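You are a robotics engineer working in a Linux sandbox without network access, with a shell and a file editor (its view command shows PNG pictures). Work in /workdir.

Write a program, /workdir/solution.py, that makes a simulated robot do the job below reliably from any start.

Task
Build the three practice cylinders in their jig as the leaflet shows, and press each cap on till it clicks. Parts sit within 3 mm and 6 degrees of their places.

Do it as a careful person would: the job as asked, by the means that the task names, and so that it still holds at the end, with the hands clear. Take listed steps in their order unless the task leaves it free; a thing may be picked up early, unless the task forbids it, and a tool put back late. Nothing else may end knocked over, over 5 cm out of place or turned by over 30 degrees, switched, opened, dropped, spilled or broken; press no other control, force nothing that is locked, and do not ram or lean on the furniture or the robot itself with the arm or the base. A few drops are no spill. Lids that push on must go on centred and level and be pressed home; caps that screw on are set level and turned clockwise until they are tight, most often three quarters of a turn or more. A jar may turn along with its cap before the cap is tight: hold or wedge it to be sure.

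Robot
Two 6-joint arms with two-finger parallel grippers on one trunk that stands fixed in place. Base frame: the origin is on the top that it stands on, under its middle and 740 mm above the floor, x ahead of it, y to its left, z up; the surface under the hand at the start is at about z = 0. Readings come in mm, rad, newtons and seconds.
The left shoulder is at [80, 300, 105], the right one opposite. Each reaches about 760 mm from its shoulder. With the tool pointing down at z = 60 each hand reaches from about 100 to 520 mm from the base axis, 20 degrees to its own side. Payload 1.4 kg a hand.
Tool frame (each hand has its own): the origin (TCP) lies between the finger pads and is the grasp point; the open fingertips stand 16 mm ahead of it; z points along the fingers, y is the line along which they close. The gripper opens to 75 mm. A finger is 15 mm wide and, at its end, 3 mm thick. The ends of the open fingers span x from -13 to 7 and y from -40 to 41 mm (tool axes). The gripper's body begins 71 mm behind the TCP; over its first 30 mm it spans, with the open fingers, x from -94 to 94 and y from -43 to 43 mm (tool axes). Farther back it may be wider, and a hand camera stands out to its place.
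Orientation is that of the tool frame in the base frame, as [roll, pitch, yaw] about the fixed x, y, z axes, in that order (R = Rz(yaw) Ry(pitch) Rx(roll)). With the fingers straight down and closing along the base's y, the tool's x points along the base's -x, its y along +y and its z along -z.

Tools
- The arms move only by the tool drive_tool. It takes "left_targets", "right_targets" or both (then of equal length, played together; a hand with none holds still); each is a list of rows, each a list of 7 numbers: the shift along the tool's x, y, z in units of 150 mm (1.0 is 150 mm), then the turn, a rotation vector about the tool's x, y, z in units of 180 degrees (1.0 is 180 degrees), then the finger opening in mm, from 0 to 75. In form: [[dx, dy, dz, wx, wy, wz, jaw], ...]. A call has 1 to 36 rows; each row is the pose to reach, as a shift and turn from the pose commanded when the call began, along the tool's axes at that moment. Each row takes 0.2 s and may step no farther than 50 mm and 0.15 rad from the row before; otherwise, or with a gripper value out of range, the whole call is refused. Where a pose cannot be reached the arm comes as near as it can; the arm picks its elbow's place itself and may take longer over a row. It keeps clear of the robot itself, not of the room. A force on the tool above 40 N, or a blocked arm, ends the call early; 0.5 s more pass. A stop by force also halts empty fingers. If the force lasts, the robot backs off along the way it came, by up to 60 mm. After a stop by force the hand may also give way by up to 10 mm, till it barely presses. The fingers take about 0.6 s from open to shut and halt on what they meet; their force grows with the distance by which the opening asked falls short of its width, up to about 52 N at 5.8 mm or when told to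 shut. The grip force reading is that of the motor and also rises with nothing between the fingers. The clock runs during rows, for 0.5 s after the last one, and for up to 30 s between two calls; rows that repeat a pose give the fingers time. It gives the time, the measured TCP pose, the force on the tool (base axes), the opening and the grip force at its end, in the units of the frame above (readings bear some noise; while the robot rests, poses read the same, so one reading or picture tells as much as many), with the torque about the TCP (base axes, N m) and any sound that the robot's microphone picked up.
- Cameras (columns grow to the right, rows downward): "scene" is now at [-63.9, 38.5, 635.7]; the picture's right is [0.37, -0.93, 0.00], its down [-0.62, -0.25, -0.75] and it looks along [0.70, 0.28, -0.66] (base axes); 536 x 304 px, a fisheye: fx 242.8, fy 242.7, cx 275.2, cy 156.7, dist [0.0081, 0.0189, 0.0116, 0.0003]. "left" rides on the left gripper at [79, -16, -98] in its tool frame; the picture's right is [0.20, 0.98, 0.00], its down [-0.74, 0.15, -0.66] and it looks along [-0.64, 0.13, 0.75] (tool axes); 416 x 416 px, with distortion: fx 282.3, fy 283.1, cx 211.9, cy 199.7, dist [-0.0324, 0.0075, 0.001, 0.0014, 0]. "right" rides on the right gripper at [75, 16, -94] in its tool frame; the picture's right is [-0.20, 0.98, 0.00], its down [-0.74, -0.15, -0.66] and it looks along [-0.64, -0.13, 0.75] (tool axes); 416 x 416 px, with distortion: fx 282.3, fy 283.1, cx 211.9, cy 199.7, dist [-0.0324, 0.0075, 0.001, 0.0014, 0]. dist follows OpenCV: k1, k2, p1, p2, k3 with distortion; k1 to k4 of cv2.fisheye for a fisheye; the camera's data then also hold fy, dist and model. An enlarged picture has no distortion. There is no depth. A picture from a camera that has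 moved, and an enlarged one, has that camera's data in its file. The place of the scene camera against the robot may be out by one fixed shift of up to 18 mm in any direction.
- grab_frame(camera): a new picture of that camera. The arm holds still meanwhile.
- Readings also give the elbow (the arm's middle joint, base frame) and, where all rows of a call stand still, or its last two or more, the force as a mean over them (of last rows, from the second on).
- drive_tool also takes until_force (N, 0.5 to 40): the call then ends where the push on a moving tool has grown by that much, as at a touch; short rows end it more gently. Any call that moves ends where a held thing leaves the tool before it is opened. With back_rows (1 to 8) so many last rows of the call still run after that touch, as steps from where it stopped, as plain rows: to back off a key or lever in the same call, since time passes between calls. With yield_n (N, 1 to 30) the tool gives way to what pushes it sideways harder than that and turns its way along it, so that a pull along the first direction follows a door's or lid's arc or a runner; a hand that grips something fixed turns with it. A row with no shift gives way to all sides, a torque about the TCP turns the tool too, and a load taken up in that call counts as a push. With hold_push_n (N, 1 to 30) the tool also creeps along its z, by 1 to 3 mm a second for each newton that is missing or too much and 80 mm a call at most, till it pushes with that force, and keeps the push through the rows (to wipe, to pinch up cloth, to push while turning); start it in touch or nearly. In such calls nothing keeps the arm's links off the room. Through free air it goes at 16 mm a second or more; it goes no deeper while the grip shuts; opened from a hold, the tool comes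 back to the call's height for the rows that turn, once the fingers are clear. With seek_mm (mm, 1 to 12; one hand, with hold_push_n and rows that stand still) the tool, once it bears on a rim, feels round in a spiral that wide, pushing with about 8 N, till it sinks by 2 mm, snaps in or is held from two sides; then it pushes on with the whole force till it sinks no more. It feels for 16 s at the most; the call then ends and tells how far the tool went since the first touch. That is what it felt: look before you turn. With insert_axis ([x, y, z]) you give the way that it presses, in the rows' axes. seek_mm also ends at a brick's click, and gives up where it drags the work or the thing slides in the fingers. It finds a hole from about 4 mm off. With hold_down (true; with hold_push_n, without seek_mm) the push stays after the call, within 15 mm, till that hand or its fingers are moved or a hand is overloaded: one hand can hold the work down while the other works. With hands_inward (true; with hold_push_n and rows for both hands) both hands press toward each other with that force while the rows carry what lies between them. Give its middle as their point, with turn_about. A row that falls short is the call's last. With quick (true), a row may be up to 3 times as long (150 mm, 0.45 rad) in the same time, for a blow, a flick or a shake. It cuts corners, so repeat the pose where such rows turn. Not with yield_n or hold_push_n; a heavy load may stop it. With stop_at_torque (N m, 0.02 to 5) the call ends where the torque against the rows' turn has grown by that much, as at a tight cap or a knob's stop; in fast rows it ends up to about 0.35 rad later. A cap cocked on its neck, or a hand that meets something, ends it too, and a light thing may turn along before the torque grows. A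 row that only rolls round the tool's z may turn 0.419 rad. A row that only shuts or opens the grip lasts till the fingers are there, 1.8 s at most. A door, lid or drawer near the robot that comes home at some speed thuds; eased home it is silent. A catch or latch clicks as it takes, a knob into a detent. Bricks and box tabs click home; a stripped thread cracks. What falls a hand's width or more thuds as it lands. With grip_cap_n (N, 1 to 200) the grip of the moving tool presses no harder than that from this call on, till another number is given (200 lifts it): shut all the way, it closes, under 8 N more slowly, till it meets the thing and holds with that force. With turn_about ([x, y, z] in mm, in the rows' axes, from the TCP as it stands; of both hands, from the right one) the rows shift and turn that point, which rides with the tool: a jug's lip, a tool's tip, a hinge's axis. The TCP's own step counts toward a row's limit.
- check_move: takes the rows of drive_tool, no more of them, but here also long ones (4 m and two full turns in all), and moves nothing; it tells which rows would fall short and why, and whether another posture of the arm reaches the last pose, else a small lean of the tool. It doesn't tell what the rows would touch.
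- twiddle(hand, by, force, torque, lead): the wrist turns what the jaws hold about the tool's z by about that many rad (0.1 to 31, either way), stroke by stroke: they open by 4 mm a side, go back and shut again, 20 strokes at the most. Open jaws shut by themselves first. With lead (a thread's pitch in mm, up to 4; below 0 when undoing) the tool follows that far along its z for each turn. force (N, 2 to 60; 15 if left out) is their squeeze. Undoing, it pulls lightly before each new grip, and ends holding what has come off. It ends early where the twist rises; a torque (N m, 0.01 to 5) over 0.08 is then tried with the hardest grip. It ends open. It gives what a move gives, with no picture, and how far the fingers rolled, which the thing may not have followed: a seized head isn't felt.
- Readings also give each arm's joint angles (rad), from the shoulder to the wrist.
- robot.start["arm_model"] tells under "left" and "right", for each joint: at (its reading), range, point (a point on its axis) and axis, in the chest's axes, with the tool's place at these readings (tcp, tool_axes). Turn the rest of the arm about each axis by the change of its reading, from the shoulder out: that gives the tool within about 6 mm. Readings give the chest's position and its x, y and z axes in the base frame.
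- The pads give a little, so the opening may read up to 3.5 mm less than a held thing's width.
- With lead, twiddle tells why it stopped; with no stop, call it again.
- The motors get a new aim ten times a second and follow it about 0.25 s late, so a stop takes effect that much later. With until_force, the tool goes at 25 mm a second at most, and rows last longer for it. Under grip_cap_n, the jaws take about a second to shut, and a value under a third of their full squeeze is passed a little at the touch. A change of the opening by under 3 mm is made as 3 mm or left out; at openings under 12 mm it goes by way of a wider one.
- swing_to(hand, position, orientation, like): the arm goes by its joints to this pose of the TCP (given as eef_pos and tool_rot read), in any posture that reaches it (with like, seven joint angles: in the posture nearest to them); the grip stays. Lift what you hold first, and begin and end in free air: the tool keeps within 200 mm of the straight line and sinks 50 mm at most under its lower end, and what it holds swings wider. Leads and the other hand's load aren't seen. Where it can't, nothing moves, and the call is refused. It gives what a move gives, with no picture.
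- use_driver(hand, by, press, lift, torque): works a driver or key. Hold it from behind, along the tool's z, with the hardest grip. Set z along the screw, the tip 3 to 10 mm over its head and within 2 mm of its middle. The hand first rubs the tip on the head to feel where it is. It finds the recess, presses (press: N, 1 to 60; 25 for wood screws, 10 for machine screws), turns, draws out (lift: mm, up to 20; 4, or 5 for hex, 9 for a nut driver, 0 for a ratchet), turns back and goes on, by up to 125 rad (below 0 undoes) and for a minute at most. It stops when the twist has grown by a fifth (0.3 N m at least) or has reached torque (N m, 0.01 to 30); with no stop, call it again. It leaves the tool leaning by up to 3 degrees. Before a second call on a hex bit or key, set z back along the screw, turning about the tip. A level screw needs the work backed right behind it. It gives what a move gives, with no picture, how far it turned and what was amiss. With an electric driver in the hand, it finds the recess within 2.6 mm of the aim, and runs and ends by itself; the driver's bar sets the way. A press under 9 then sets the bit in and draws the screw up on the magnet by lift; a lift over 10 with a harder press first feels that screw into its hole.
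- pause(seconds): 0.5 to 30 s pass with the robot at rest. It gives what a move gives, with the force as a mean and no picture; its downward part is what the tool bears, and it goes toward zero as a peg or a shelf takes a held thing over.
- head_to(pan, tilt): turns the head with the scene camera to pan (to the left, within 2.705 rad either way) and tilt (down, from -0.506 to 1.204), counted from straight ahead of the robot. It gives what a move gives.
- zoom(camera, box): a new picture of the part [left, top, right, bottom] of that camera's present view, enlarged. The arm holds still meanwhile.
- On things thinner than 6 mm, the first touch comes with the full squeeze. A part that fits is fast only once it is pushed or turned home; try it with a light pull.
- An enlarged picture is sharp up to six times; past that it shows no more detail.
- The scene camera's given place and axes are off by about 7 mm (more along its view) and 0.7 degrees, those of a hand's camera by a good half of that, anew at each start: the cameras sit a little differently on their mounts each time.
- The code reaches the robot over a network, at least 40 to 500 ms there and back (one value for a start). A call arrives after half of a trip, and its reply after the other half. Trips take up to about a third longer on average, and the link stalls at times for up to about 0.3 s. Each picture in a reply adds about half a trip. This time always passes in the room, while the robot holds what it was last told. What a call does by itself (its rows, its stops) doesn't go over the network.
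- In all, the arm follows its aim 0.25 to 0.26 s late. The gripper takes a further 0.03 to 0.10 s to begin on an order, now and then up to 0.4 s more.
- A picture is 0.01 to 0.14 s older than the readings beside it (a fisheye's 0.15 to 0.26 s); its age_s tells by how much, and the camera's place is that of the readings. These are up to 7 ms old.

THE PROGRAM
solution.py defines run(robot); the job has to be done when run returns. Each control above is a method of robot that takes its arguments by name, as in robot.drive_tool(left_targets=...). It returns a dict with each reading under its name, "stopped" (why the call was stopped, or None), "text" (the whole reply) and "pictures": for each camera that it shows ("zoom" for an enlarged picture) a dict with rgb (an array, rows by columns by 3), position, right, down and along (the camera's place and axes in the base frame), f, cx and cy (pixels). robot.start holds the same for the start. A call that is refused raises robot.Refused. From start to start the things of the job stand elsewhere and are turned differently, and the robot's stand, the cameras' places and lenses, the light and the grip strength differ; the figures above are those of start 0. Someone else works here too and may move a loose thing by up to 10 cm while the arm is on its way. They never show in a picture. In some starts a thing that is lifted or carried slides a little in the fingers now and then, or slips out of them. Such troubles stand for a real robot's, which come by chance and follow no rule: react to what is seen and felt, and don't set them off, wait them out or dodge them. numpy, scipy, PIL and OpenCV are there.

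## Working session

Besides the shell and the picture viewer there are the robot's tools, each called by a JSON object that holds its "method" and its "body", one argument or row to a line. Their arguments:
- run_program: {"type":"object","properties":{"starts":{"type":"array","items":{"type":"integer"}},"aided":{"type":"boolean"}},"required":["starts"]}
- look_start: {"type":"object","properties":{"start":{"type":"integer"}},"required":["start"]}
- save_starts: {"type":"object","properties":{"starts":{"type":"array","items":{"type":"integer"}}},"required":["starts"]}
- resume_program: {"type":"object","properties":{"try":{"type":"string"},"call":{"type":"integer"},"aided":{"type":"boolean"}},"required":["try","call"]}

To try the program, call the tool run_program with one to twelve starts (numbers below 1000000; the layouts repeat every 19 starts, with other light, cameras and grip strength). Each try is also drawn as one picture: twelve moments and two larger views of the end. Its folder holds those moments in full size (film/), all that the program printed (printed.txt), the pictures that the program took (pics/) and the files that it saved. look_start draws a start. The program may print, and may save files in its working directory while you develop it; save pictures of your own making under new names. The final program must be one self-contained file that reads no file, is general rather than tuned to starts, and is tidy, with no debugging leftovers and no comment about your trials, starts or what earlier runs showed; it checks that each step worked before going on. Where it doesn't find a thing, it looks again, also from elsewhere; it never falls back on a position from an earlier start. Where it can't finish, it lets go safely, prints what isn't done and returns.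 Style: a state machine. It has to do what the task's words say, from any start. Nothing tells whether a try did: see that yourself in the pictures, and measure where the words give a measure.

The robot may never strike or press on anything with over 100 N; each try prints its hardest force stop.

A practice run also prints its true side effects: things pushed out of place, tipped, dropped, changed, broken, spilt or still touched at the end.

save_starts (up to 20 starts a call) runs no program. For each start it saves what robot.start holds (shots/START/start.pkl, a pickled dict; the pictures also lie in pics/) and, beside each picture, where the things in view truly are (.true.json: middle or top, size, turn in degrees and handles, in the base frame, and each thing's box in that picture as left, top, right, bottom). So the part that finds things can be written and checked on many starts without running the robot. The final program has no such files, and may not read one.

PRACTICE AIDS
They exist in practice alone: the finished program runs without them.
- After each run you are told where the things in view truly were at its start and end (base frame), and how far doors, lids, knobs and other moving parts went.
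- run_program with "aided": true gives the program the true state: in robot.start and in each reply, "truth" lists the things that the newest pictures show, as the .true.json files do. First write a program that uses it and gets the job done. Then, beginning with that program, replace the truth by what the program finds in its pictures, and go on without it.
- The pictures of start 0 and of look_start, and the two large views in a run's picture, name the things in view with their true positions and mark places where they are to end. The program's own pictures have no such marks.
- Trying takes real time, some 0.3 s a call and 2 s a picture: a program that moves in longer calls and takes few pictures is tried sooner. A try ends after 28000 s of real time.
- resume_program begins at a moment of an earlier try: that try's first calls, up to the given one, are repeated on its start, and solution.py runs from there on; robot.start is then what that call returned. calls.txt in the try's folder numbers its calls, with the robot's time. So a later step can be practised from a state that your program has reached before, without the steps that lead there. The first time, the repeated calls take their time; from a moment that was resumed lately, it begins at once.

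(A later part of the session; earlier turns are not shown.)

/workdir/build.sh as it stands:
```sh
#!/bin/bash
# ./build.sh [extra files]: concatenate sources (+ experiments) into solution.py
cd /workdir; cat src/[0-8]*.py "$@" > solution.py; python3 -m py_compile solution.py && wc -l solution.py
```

```bash
cd /workdir && sed -n 300,620p src/50_job.py; cat dbg.py; cat dev/summ.py
```

```text
    def rehearse(self):
        """Has the robot check the way, and strikes out a stance that it can't take."""
        arm = self.arm
        self.make_room(arm)
        grasp, put = self.over_part(0), self.plan.put.at(self.target())
        aside = [shift(*4 * sign * arm.plane(grasp)[:, axis]) @ grasp
                 for sign, axis in product((1, -1), (0, 1))]
        blocked = arm.first_blocked(
            arm.raised(TRAVEL_Z), self.over_part(CLEAR_Z + 8), self.over_part(30), *aside,
            self.over_part(CLEAR_Z), shift(z=CLEAR_Z - self.target().place[2]) @ put, put)
        if blocked is None:
            return self.approach
        (self.plan.picks if blocked < 8 else self.plan.puts).pop(0)
        return self.choose

    # ------------------------------------------------------------ fetching a part

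    def target(self):
        """The part as it will be where it is let go."""
        return self.spot or standing(self.step.shape, self.in_slot(self.step.low))

    def over_part(self, tips):
        """The tool's pose for the grasp, lifted till the fingertips are at this height. Close to
        the arm's own base the way up slants outward."""
        T = self.plan.pick.at(self.part)
        away = (self.part.place - self.arm.linkage.axis) * (1, 1, 0)
        slant = 0.6 * away / norm(away) * max(tips - 30, 0) * (norm(away) < 150)
        return shift(*slant + max(tips - carry(T, Fingers.TIP)[:, 2].min(), 0) * UP) @ T

    def sight_part(self, seen, trust):
        """Takes the arm's bearings from the part; gives the pose that it is then seen in."""
        part = self.part
        if tilt_of(part.T) > 5 * DEG:
            part.T = aimed(part.T, seen[:3, 2], part.place)
        known = aimed(seen, part.T[:3, 2], part.place)
        self.arm.register(seen, known, trust)
        return known

    def look_closely(self, radius):
        """The same, from an enlarged picture in which the part has to show plainly."""
        part, shape = self.part, self.part.shape
        view = self.arm.look(around(shape, part.T, radius + 5))
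        seen = locate(view, shape, part.T, radius, 3 * DEG, self.things(part))
        if (seen.support < 0.62 or abs((seen.T - part.T)[2, 3]) > radius + 2
                or not has_colour(view, shape, seen.T)):
            raise Trouble(f"the {shape.name} does not show plainly")
        return self.sight_part(seen.T, 0.7)

    def approach(self):
        """Goes over the part, and makes sure that it is there and free to take."""
        arm, part, shape = self.arm, self.part, self.part.shape
        stand_off = max(part.place[0] + 45 - BENCH_DEPTH, 0)
        arm.move(arm.raised(TRAVEL_Z), shift(-stand_off) @ self.over_part(CLEAR_Z + 8), jaw=75)
        view = arm.look()
        seen = find_again(view, part, self.fixed())
        if seen is None:
            raise Trouble(f"the {shape.name} is not where it was")
        error = shift(*part.place - seen[:3, 3])
        self.sight_part(seen, 0)
        view.camera = error @ view.camera
        if stand_off > 15:
            self.look_closely(12)
        things = self.things(part) + [
            (other.shape, other.T) for other in find_parts([view], self.fixed())
            if other.merit > 0.4 and other.distance(part) > shape.radius + 15 * part.toppled]
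        clutter = Clutter(view, things + [(shape, error @ seen)])
        site = Site(arm, part, PICK_MARGIN, things + [(clutter, np.eye(4))])
        picks = self.plan.picks
        picks[:] = site.stances(picks[0].lean, picks[0].yaw, picks[0].yaw, 2.0)
        while picks and arm.first_blocked(*map(self.over_part, (CLEAR_Z, 30, 0))) is not None:
            picks.pop(0)
        if not picks:
            return self.choose
        arm.move(self.over_part(CLEAR_Z), jaw=shape.grip_width + PICK_MARGIN)
        return self.grasp

    def grasp(self):
        arm, part, shape = self.arm, self.part, self.part.shape
        close = shape.span(part.T)[1] + 7
        for look, radius in enumerate((12, 6, 5)):
            if look:
                arm.move(self.over_part(close), stride=15)
            known = self.look_closely(radius)
            if look and norm((arm.T - self.over_part(close))[:2, 3]) < 3:
                break
        goal = self.over_part(0)
        for force in (8, 8, 10, 12):
            if arm.lower(goal, 5, force) or arm.T[2, 3] < goal[2, 3] + 2:
                break
        else:
            raise Trouble(f"the fingers do not get down round the {shape.name}")
        held, part.handled = inv(arm.T) @ known, True
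        arm.grip(0)
        if not self.holds():
            arm.grip(shape.grip_width + PICK_MARGIN)
            raise Trouble(f"the fingers missed the {shape.name}")
        self.held, self.attempts, arm.clicked = held, 0, False
        return self.carry

    def holds(self):
        return abs(self.arm.width - (self.part.shape.grip_width - 1.5)) < 3

    def feel_held(self):
        if not self.holds():
            raise Trouble(f"the {self.part.shape.name} has slipped")

    def measure_held(self):
        """Finds how the part sits in the fingers."""
        arm, shape = self.arm, self.part.shape
        self.feel_held()
        view = arm.look(around(shape, arm.T @ self.held, 10))
        seen = locate(view, shape, arm.T @ self.held, 7, 6 * DEG)
        if norm((seen.T - arm.T @ self.held)[:3, 3]) > 3:
            seen = locate(view, shape, seen.T, 4, 4 * DEG)
        if seen.support < 0.55:
            raise Trouble(f"the {shape.name} has shifted in the fingers")
        self.held = inv(arm.T) @ seen.T

    def tool_for(self, foot):
        """The tool's pose that has the held part's foot at this point, and the part as it will be
        let go."""
        target = self.target().T[:3, :3]
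        R = target @ tool_rotation(self.plan.put.yaw, self.plan.put.lean)
        if not self.plan.slant:
            R = turn_onto(R @ self.held[:3, 2], target[:, 2]) @ R
        return pose(R, foot - R @ self.held[:3, 3])

    def foot(self):
        return (self.arm.T @ self.held)[:3, 3]

    def lose_hold(self):
        """Takes the part to be on the table now, right under where it was held."""
        self.part.T = shift(*self.part.shape.middle(self.arm.T @ self.held)[:2])
        self.held, self.known_ways = None, {}

    def carry(self):
        arm = self.arm
        arm.move(self.over_part(30 + self.part.shape.grip_z),
                 self.over_part(CLEAR_Z + self.part.shape.grip_z), stride=20)
        self.feel_held()
        arm.move(self.over_table(self.tool_for(self.target().place), CLEAR_Z), stride=25)
        if not (self.spot and self.part.toppled):
            self.measure_held()
        return self.set_down if self.spot else self.align

    def lift_clear(self):
        self.arm.move(self.over_table(self.arm.T, CLEAR_Z), stride=10)

    def put_aside(self):
        """Takes a part that can't go in now to a free spot."""
        arm, things = self.arm, self.things(self.part)
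        self.lift_clear()
        for place in self.free_spots():
            spot, bearing = standing(self.part.shape, place), arm.linkage.bearing(place)
            site = Site(arm, spot, PICK_MARGIN, things)
            puts = site.stances(self.plan.put.lean, bearing, bearing, 0.5)
            if puts and puts[0].cost < RELAY_COST:
                self.spot, self.plan.puts = spot, puts
                arm.move(self.tool_for(place + CLEAR_Z * UP), stride=25)
                return self.set_down
        raise Trouble("there is no free spot")

    def over_table(self, T, z):
        """The tool's pose T, shifted till the held part's lowest point is at this height."""
        return shift(z=z - self.part.shape.span(T @ self.held)[0]) @ T

    def set_down(self):
        self.arm.move(self.over_table(self.tool_for(self.spot.place), 16), stride=15)
        return self.let_go

    def let_go(self):
        """Lowers the part till it stands, and leaves it there."""
        arm, floor, toppled = self.arm, self.over_table(self.arm.T, -7), self.part.toppled
        self.tries[self.step] += 1
        self.lose_hold()
        for _ in range(3):
            if arm.lower(floor, 2, 6) or arm.T[2, 3] < floor[2, 3] + 13:
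                break
        arm.grip(self.part.shape.grip_width + PICK_MARGIN)
        arm.move(arm.raised(TRAVEL_Z), stride=15)
        return self.seek if toppled else self.choose

    # ------------------------------------------------------------ putting it in

    def sight_jig(self, arm, radius=0):
        """Takes the arm's bearings from the jig; tells whether the held part sits as it did."""
        view = arm.look()
        cover = self.things()[1:] if self.held is None else self.things(self.part)[1:] + [
            (self.part.shape, arm.T @ self.held)]
        guess, reaches = self.jig, (4, 3, 2, 1.5, 1, 0.7)
        found = fit([view], JIG, guess, reaches, 15, 6 * DEG, cover) if not radius else Fit(guess)
        if found.support < 0.75:
            _, guess = search(view, JIG, guess, max(radius, 15), (-6, 0, 6),
                              np.arange(-4, 5, 2) * DEG, cover[-1:], step=3)[0]
            move = guess @ inv(self.jig)
            cover = [(shape, move @ T) for shape, T in cover[:-1]] + cover[-1:]
            found = fit([view], JIG, guess, reaches, 15, 6 * DEG, cover)
        if found.support < 0.65:
            raise Trouble("the jig does not show plainly")
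        steady = True
        if self.held is not None:
            shape, expected = self.part.shape, arm.T @ self.held
            seen = fit([view], COIL if shape is SPRING else shape, expected, (1.5, 1, 0.8), 0.7,
                       1.5 * DEG)
            steady = seen.support > 0.55 and norm((seen.T - expected)[:3, 3]) < 1.2
        arm.register(found.T, self.jig)
        return steady

    def in_slot(self, z, step=None):
        return (self.jig @ (step or self.step).at(z))[:3, 3]

    def hover(self, z):
        """Comes to this height over the slot, always by the same last moves, so that the joints'
        friction and play act the same way each time."""
        arm, goal = self.arm, self.tool_for(self.in_slot(z))
        sideways = arm.plane(goal)[:, 1]
        arm.move(shift(*(4 * sideways + 7 * UP)) @ goal, shift(z=7) @ goal, goal, goal, stride=12)

    def align(self):
        """Brings the part's foot just over the rim that it has to pass."""
        rim, doubts = self.step.rim, 0
        self.sight_jig(self.arm, radius=25)
        if rim < 20:
            self.hover(rim + 18)
            self.sight_jig(self.arm)
        for _ in range(8):
            self.hover(rim + 4)
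            self.feel_held()
            if not self.sight_jig(self.arm) and doubts < 2:
                doubts += 1
                self.lift_clear()
                self.measure_held()
            elif norm((self.foot() - self.in_slot(0))[:2]) < 1.0:
                break
        return self.insert

    def insert(self):
        """Lowers the part gently, and sees how far it has got."""
        arm, step = self.arm, self.step
        for _ in range(4):
            way = (self.in_slot(step.low - 1) - self.foot()) * (0.5, 0.5, 1)
            arm.lower(shift(*way) @ arm.T, 2, 9)
            self.feel_held()
            self.sight_jig(arm)
            if self.foot()[2] < step.inside:
                return self.release
            if self.foot()[2] > step.rim - 2.5 and arm.force[2] > 4:
                break
        self.attempts += 1
        if self.attempts == 4:
            raise Trouble(f"the {step.shape.name} does not go in")
        self.lift_clear()
        self.measure_held()
        return self.align

    def release(self):
        arm = self.arm
        self.part.T, self.held, self.attempts = shift(*self.in_slot(self.step.seat)), None, 0
        arm.grip(self.step.shape.grip_width + PUT_MARGIN)
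        arm.move(arm.raised(arm.T[2, 3] + 12), arm.raised(75), stride=12)
        return self.check

    def check(self):
        """Makes sure that the part sits in its place, and a cap also that it has clicked."""
        arm, step = self.arm, self.step
        for rise in (0, 20):
            arm.move(shift(z=rise) @ arm.T, jaw=75)
            self.sight_jig(arm)
            view = arm.look(around(RED_HOUSING, self.jig @ step.at(15), 12))
            if is_at(view, step.shape, self.jig @ step.at(step.seat), self.fixed()):
                break
        else:
            first = LEAFLET[0][step.slot]
            if not is_at(view, first.shape, self.jig @ first.at(first.seat), self.fixed(step.slot)):
                self.done = [other for other in self.done if other.slot != step.slot]
            raise Trouble(f"the {step.shape.name} does not sit in its place")
        self.forget(self.part)
        if step.shape is CAP and not arm.clicked:
            return self.press
        self.done.append(step)
        print(f"Done: {step}")
        return self.choose

    def press(self):
        """Presses the cap with the fingertips, on both sides of the rod, till it clicks."""
        arm, top, depth = self.arm, self.step.seat + CAP.height, 0
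        self.attempts += 1
        if self.attempts > 3:
            self.tries[self.step] = self.TRIES_PER_STEP
            raise Trouble("the cap does not click")
        arm.move(self.plan.put.touching(self.in_slot(top + 12)), jaw=PRESS_OPENING, stride=12)
        arm.move(self.plan.put.touching(self.in_slot(top + 4)), stride=3)
        while not arm.clicked and depth < 33 and arm.force[2] < 32:
            arm.drive([shift(z=-z) @ arm.T for z in (1, 2, 3)])
            depth += 3
        arm.drive([shift(z=share * (depth + 5)) @ arm.T for share in (0.3, 0.6, 1)])
        arm.move(arm.raised(75), stride=12)
        return self.check

    def finish(self):
        for arm in self.arms:
            arm.park()
        return None


def run(robot):
    Job(robot).run()


# ---- development logging
import pickle,time,traceback
np.set_printoptions(precision=1,suppress=True,linewidth=200)
LOG=[];NOTE=[];JOB=[None]
def note(*a):
    j=JOB[0];NOTE.append(f"[{max(x.reply.get('time_s',0) for x in j.arms):.0f}] "+' '.join(f'{x:.2f}' if isinstance(x,(float,np.floating)) else str(x) for x in a))
def rec(tag,view,items,others=()):
    if not hasattr(view,'idx'):
        view.idx=len(LOG);LOG.append([tag,cv2.imencode('.jpg',view.rgb.astype(np.uint8),[1,97])[1].tobytes(),view.f,view.centre,view.camera,cv2.imencode('.png',view.covered)[1].tobytes(),[],[(s.name,T) for s,T in others]])
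    LOG[view.idx][6]+=[(s.name,T) for s,T in items];return view.idx
def _wrap(name):
    f=globals()[name]
    def g(*a,**k):
        r=f(*a,**k);who=traceback.extract_stack(limit=3)[-2].name
        if name=='locate':
            i=rec(who,a[0],[(COIL if a[1] is SPRING else a[1],r.T)],a[5] if len(a)>5 else ());who!='<listcomp>' and who!='make_out' and note(' locate',who,f'#{i}',a[1].name,'sup',r.support,'cl',closeness(a[0],COIL if a[1] is SPRING else a[1],r.T,a[5] if len(a)>5 else ()),'d',r.T[:3,3]-a[2][:3,3],'tilt',r.T[:2,2]/DEG,colour_of(a[0],a[1],r.T))
        elif name=='find_parts':
            for v in a[0]: i=rec(who,v,[(p.shape,p.T) for p in r])
            note(' parts',who,f'#{i}',[(p.shape.name,*p.place[:2].round().astype(int).tolist(),round(float(p.merit),2)) for p in r][:16])
        elif name=='find_fallen':
            i=rec('fallen',a[0],[(p.shape,p.T) for p in r[:5]]);note(' fallen',f'#{i}',[(*p.middle.round().astype(int).tolist(),round(float(p.merit),2)) for p in r][:5])
        elif name=='make_out':
            note(' make_out',f'#{a[0].idx}','at',a[1].middle,r.middle,r.T[:3,2]*10,'merit',float(r.merit))
            LOG[a[0].idx][6]=[(a[1].shape.name,r.T)]
        elif name=='find_again':
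            i=rec('again',a[0],[(a[1].shape,a[1].T if r is None else r)]);note(' again',f'#{i}',None if r is None else (r-a[1].T)[:3,3])
        elif who=='sight_jig':
            i=rec('jig',a[0][0],[(a[1],r.T)],a[6] if len(a)>6 else ());note('  fit',f'#{i}',a[1].name,'sup',r.support,'d',r.T[:3,3]-a[2][:3,3])
        return r
    globals()[name]=g
for _n in ('locate','find_parts','fit','find_fallen','make_out','find_again'): _wrap(_n)
def _state(name):
    f=getattr(Job,name)
    def g(self,*a,**k):
        if name not in('sight_jig','hover'): note(name.upper())
        try: r=f(self,*a,**k)
        except Exception as e: note('!!',name,repr(e));raise
        if name in('choose','approach') and r.__name__ in('rehearse','grasp'): p=self.plan;note('=====' if name=='choose' else ' restance',self.step,self.part.place[:2],p.arm.side,np.array([p.pick.lean,p.pick.yaw,p.put.lean,p.put.yaw])/DEG,p.pick.back,'cost',float(p.cost),'spot',self.spot and (self.spot.place,self.spot.T[:3,2]))
        if name=='sight_jig' and self.held is not None: note('  foot',carry(inv(self.jig),self.foot())-(0,JIG.POCKETS[self.step.slot],0),'tilt',(self.arm.T@self.held)[:2,2]/DEG,'F',self.arm.force,'steady',r,'off',self.arm.offset)
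        return r
    g.__name__=name;setattr(Job,name,g)
for _n in [n for n in 'prepare take_bearings rehearse survey sweep choose approach grasp carry set_down align insert press release check put_aside let_go finish sight_jig seek'.split() if hasattr(Job,n)]: _state(_n)
_drive=Arm.drive
def drive(self,poses,jaw=None,**g):
    r=_drive(self,poses,jaw,**g);rp=self.reply
    ex=[l for l in rp['text'].split('\n') if l and not l.startswith(('left_','right_','time_s','chest','head pan','left joints','right joints'))]
    who=[f.name for f in traceback.extract_stack(limit=5)[:-1] if f.name not in('g','run','drive')]
    note('   mv','/'.join(who[-2:]),len(poses),'err',(self.T-poses[-1])[:3,3],'F',self.force,'w',self.width,(rp['stopped'] or '')[:110],[x for x in ex if x!=rp['stopped']] or '');return r
Arm.drive=drive
_fb=Arm.first_blocked
def fb(self,*g):
    r=_fb(self,*g)
    if r is not None: note('  blocked',r)
    return r
Arm.first_blocked=fb
def run(robot):
    JOB[0]=Job(robot);t0=time.process_time()
    try: JOB[0].run()
    finally:
        pickle.dump(LOG,open('log.pkl','wb'));open('notes.txt','w').write('\n'.join(NOTE)+'\n');print('cpu',round(time.process_time()-t0))
"""short summary of notable events in runs"""
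import re,glob,sys,numpy as np
for f in sorted(glob.glob(f'runs/{sys.argv[1]}*/notes.txt')):
    out=[];state=''
    for l in open(f):
        w=l.split()
        if len(w)==2 and w[1].isupper(): state=w[1]
        m=re.search(r'locate measure_held (#\d+) (.*) sup ([\d.]+) .* d \[([^]]*)\] tilt \[([^]]*)\]',l)
        if m:
            d=np.array(m[4].split(),float);t=np.array(m[5].split(),float)
            if np.linalg.norm(d)>4.2 or np.linalg.norm(t)>4.5 or float(m[3])<0.7: out.append(f'held{m[1]} {m[2][-7:]} s{m[3]} d{d.round(0).astype(int).tolist()} t{t.round(0).astype(int).tolist()}'.replace(', ',','))
        if 'steady False' in l and state=='ALIGN': out.append('unsteady'+w[0])
        if 'left the tool' in l and ' mv ' in l: out.append('DROP'+w[0])
        if 'snap' in l and ' mv press 3' not in l: out.append('oddsnap'+w[0])
        if state in('SWEEP','PUT_ASIDE') and len(w)==2: out.append(state+w[0])
        if ' !! ' in l and not re.search('not where it was',l): out.append(w[0]+w[2]+':'+l.split('Trouble(')[-1][1:40])
    txt=open(f).read()
    out.append(f"ins{txt.count('] INSERT')} press{txt.count('] PRESS')} relay{txt.count('] SET_DOWN')} surveys{txt.count('] SURVEY')}")
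    print(f[5:-10],'; '.join(out)[:400])
```

```bash
cd /workdir && ./build.sh dbg.py
```

```text
1844 solution.py
```

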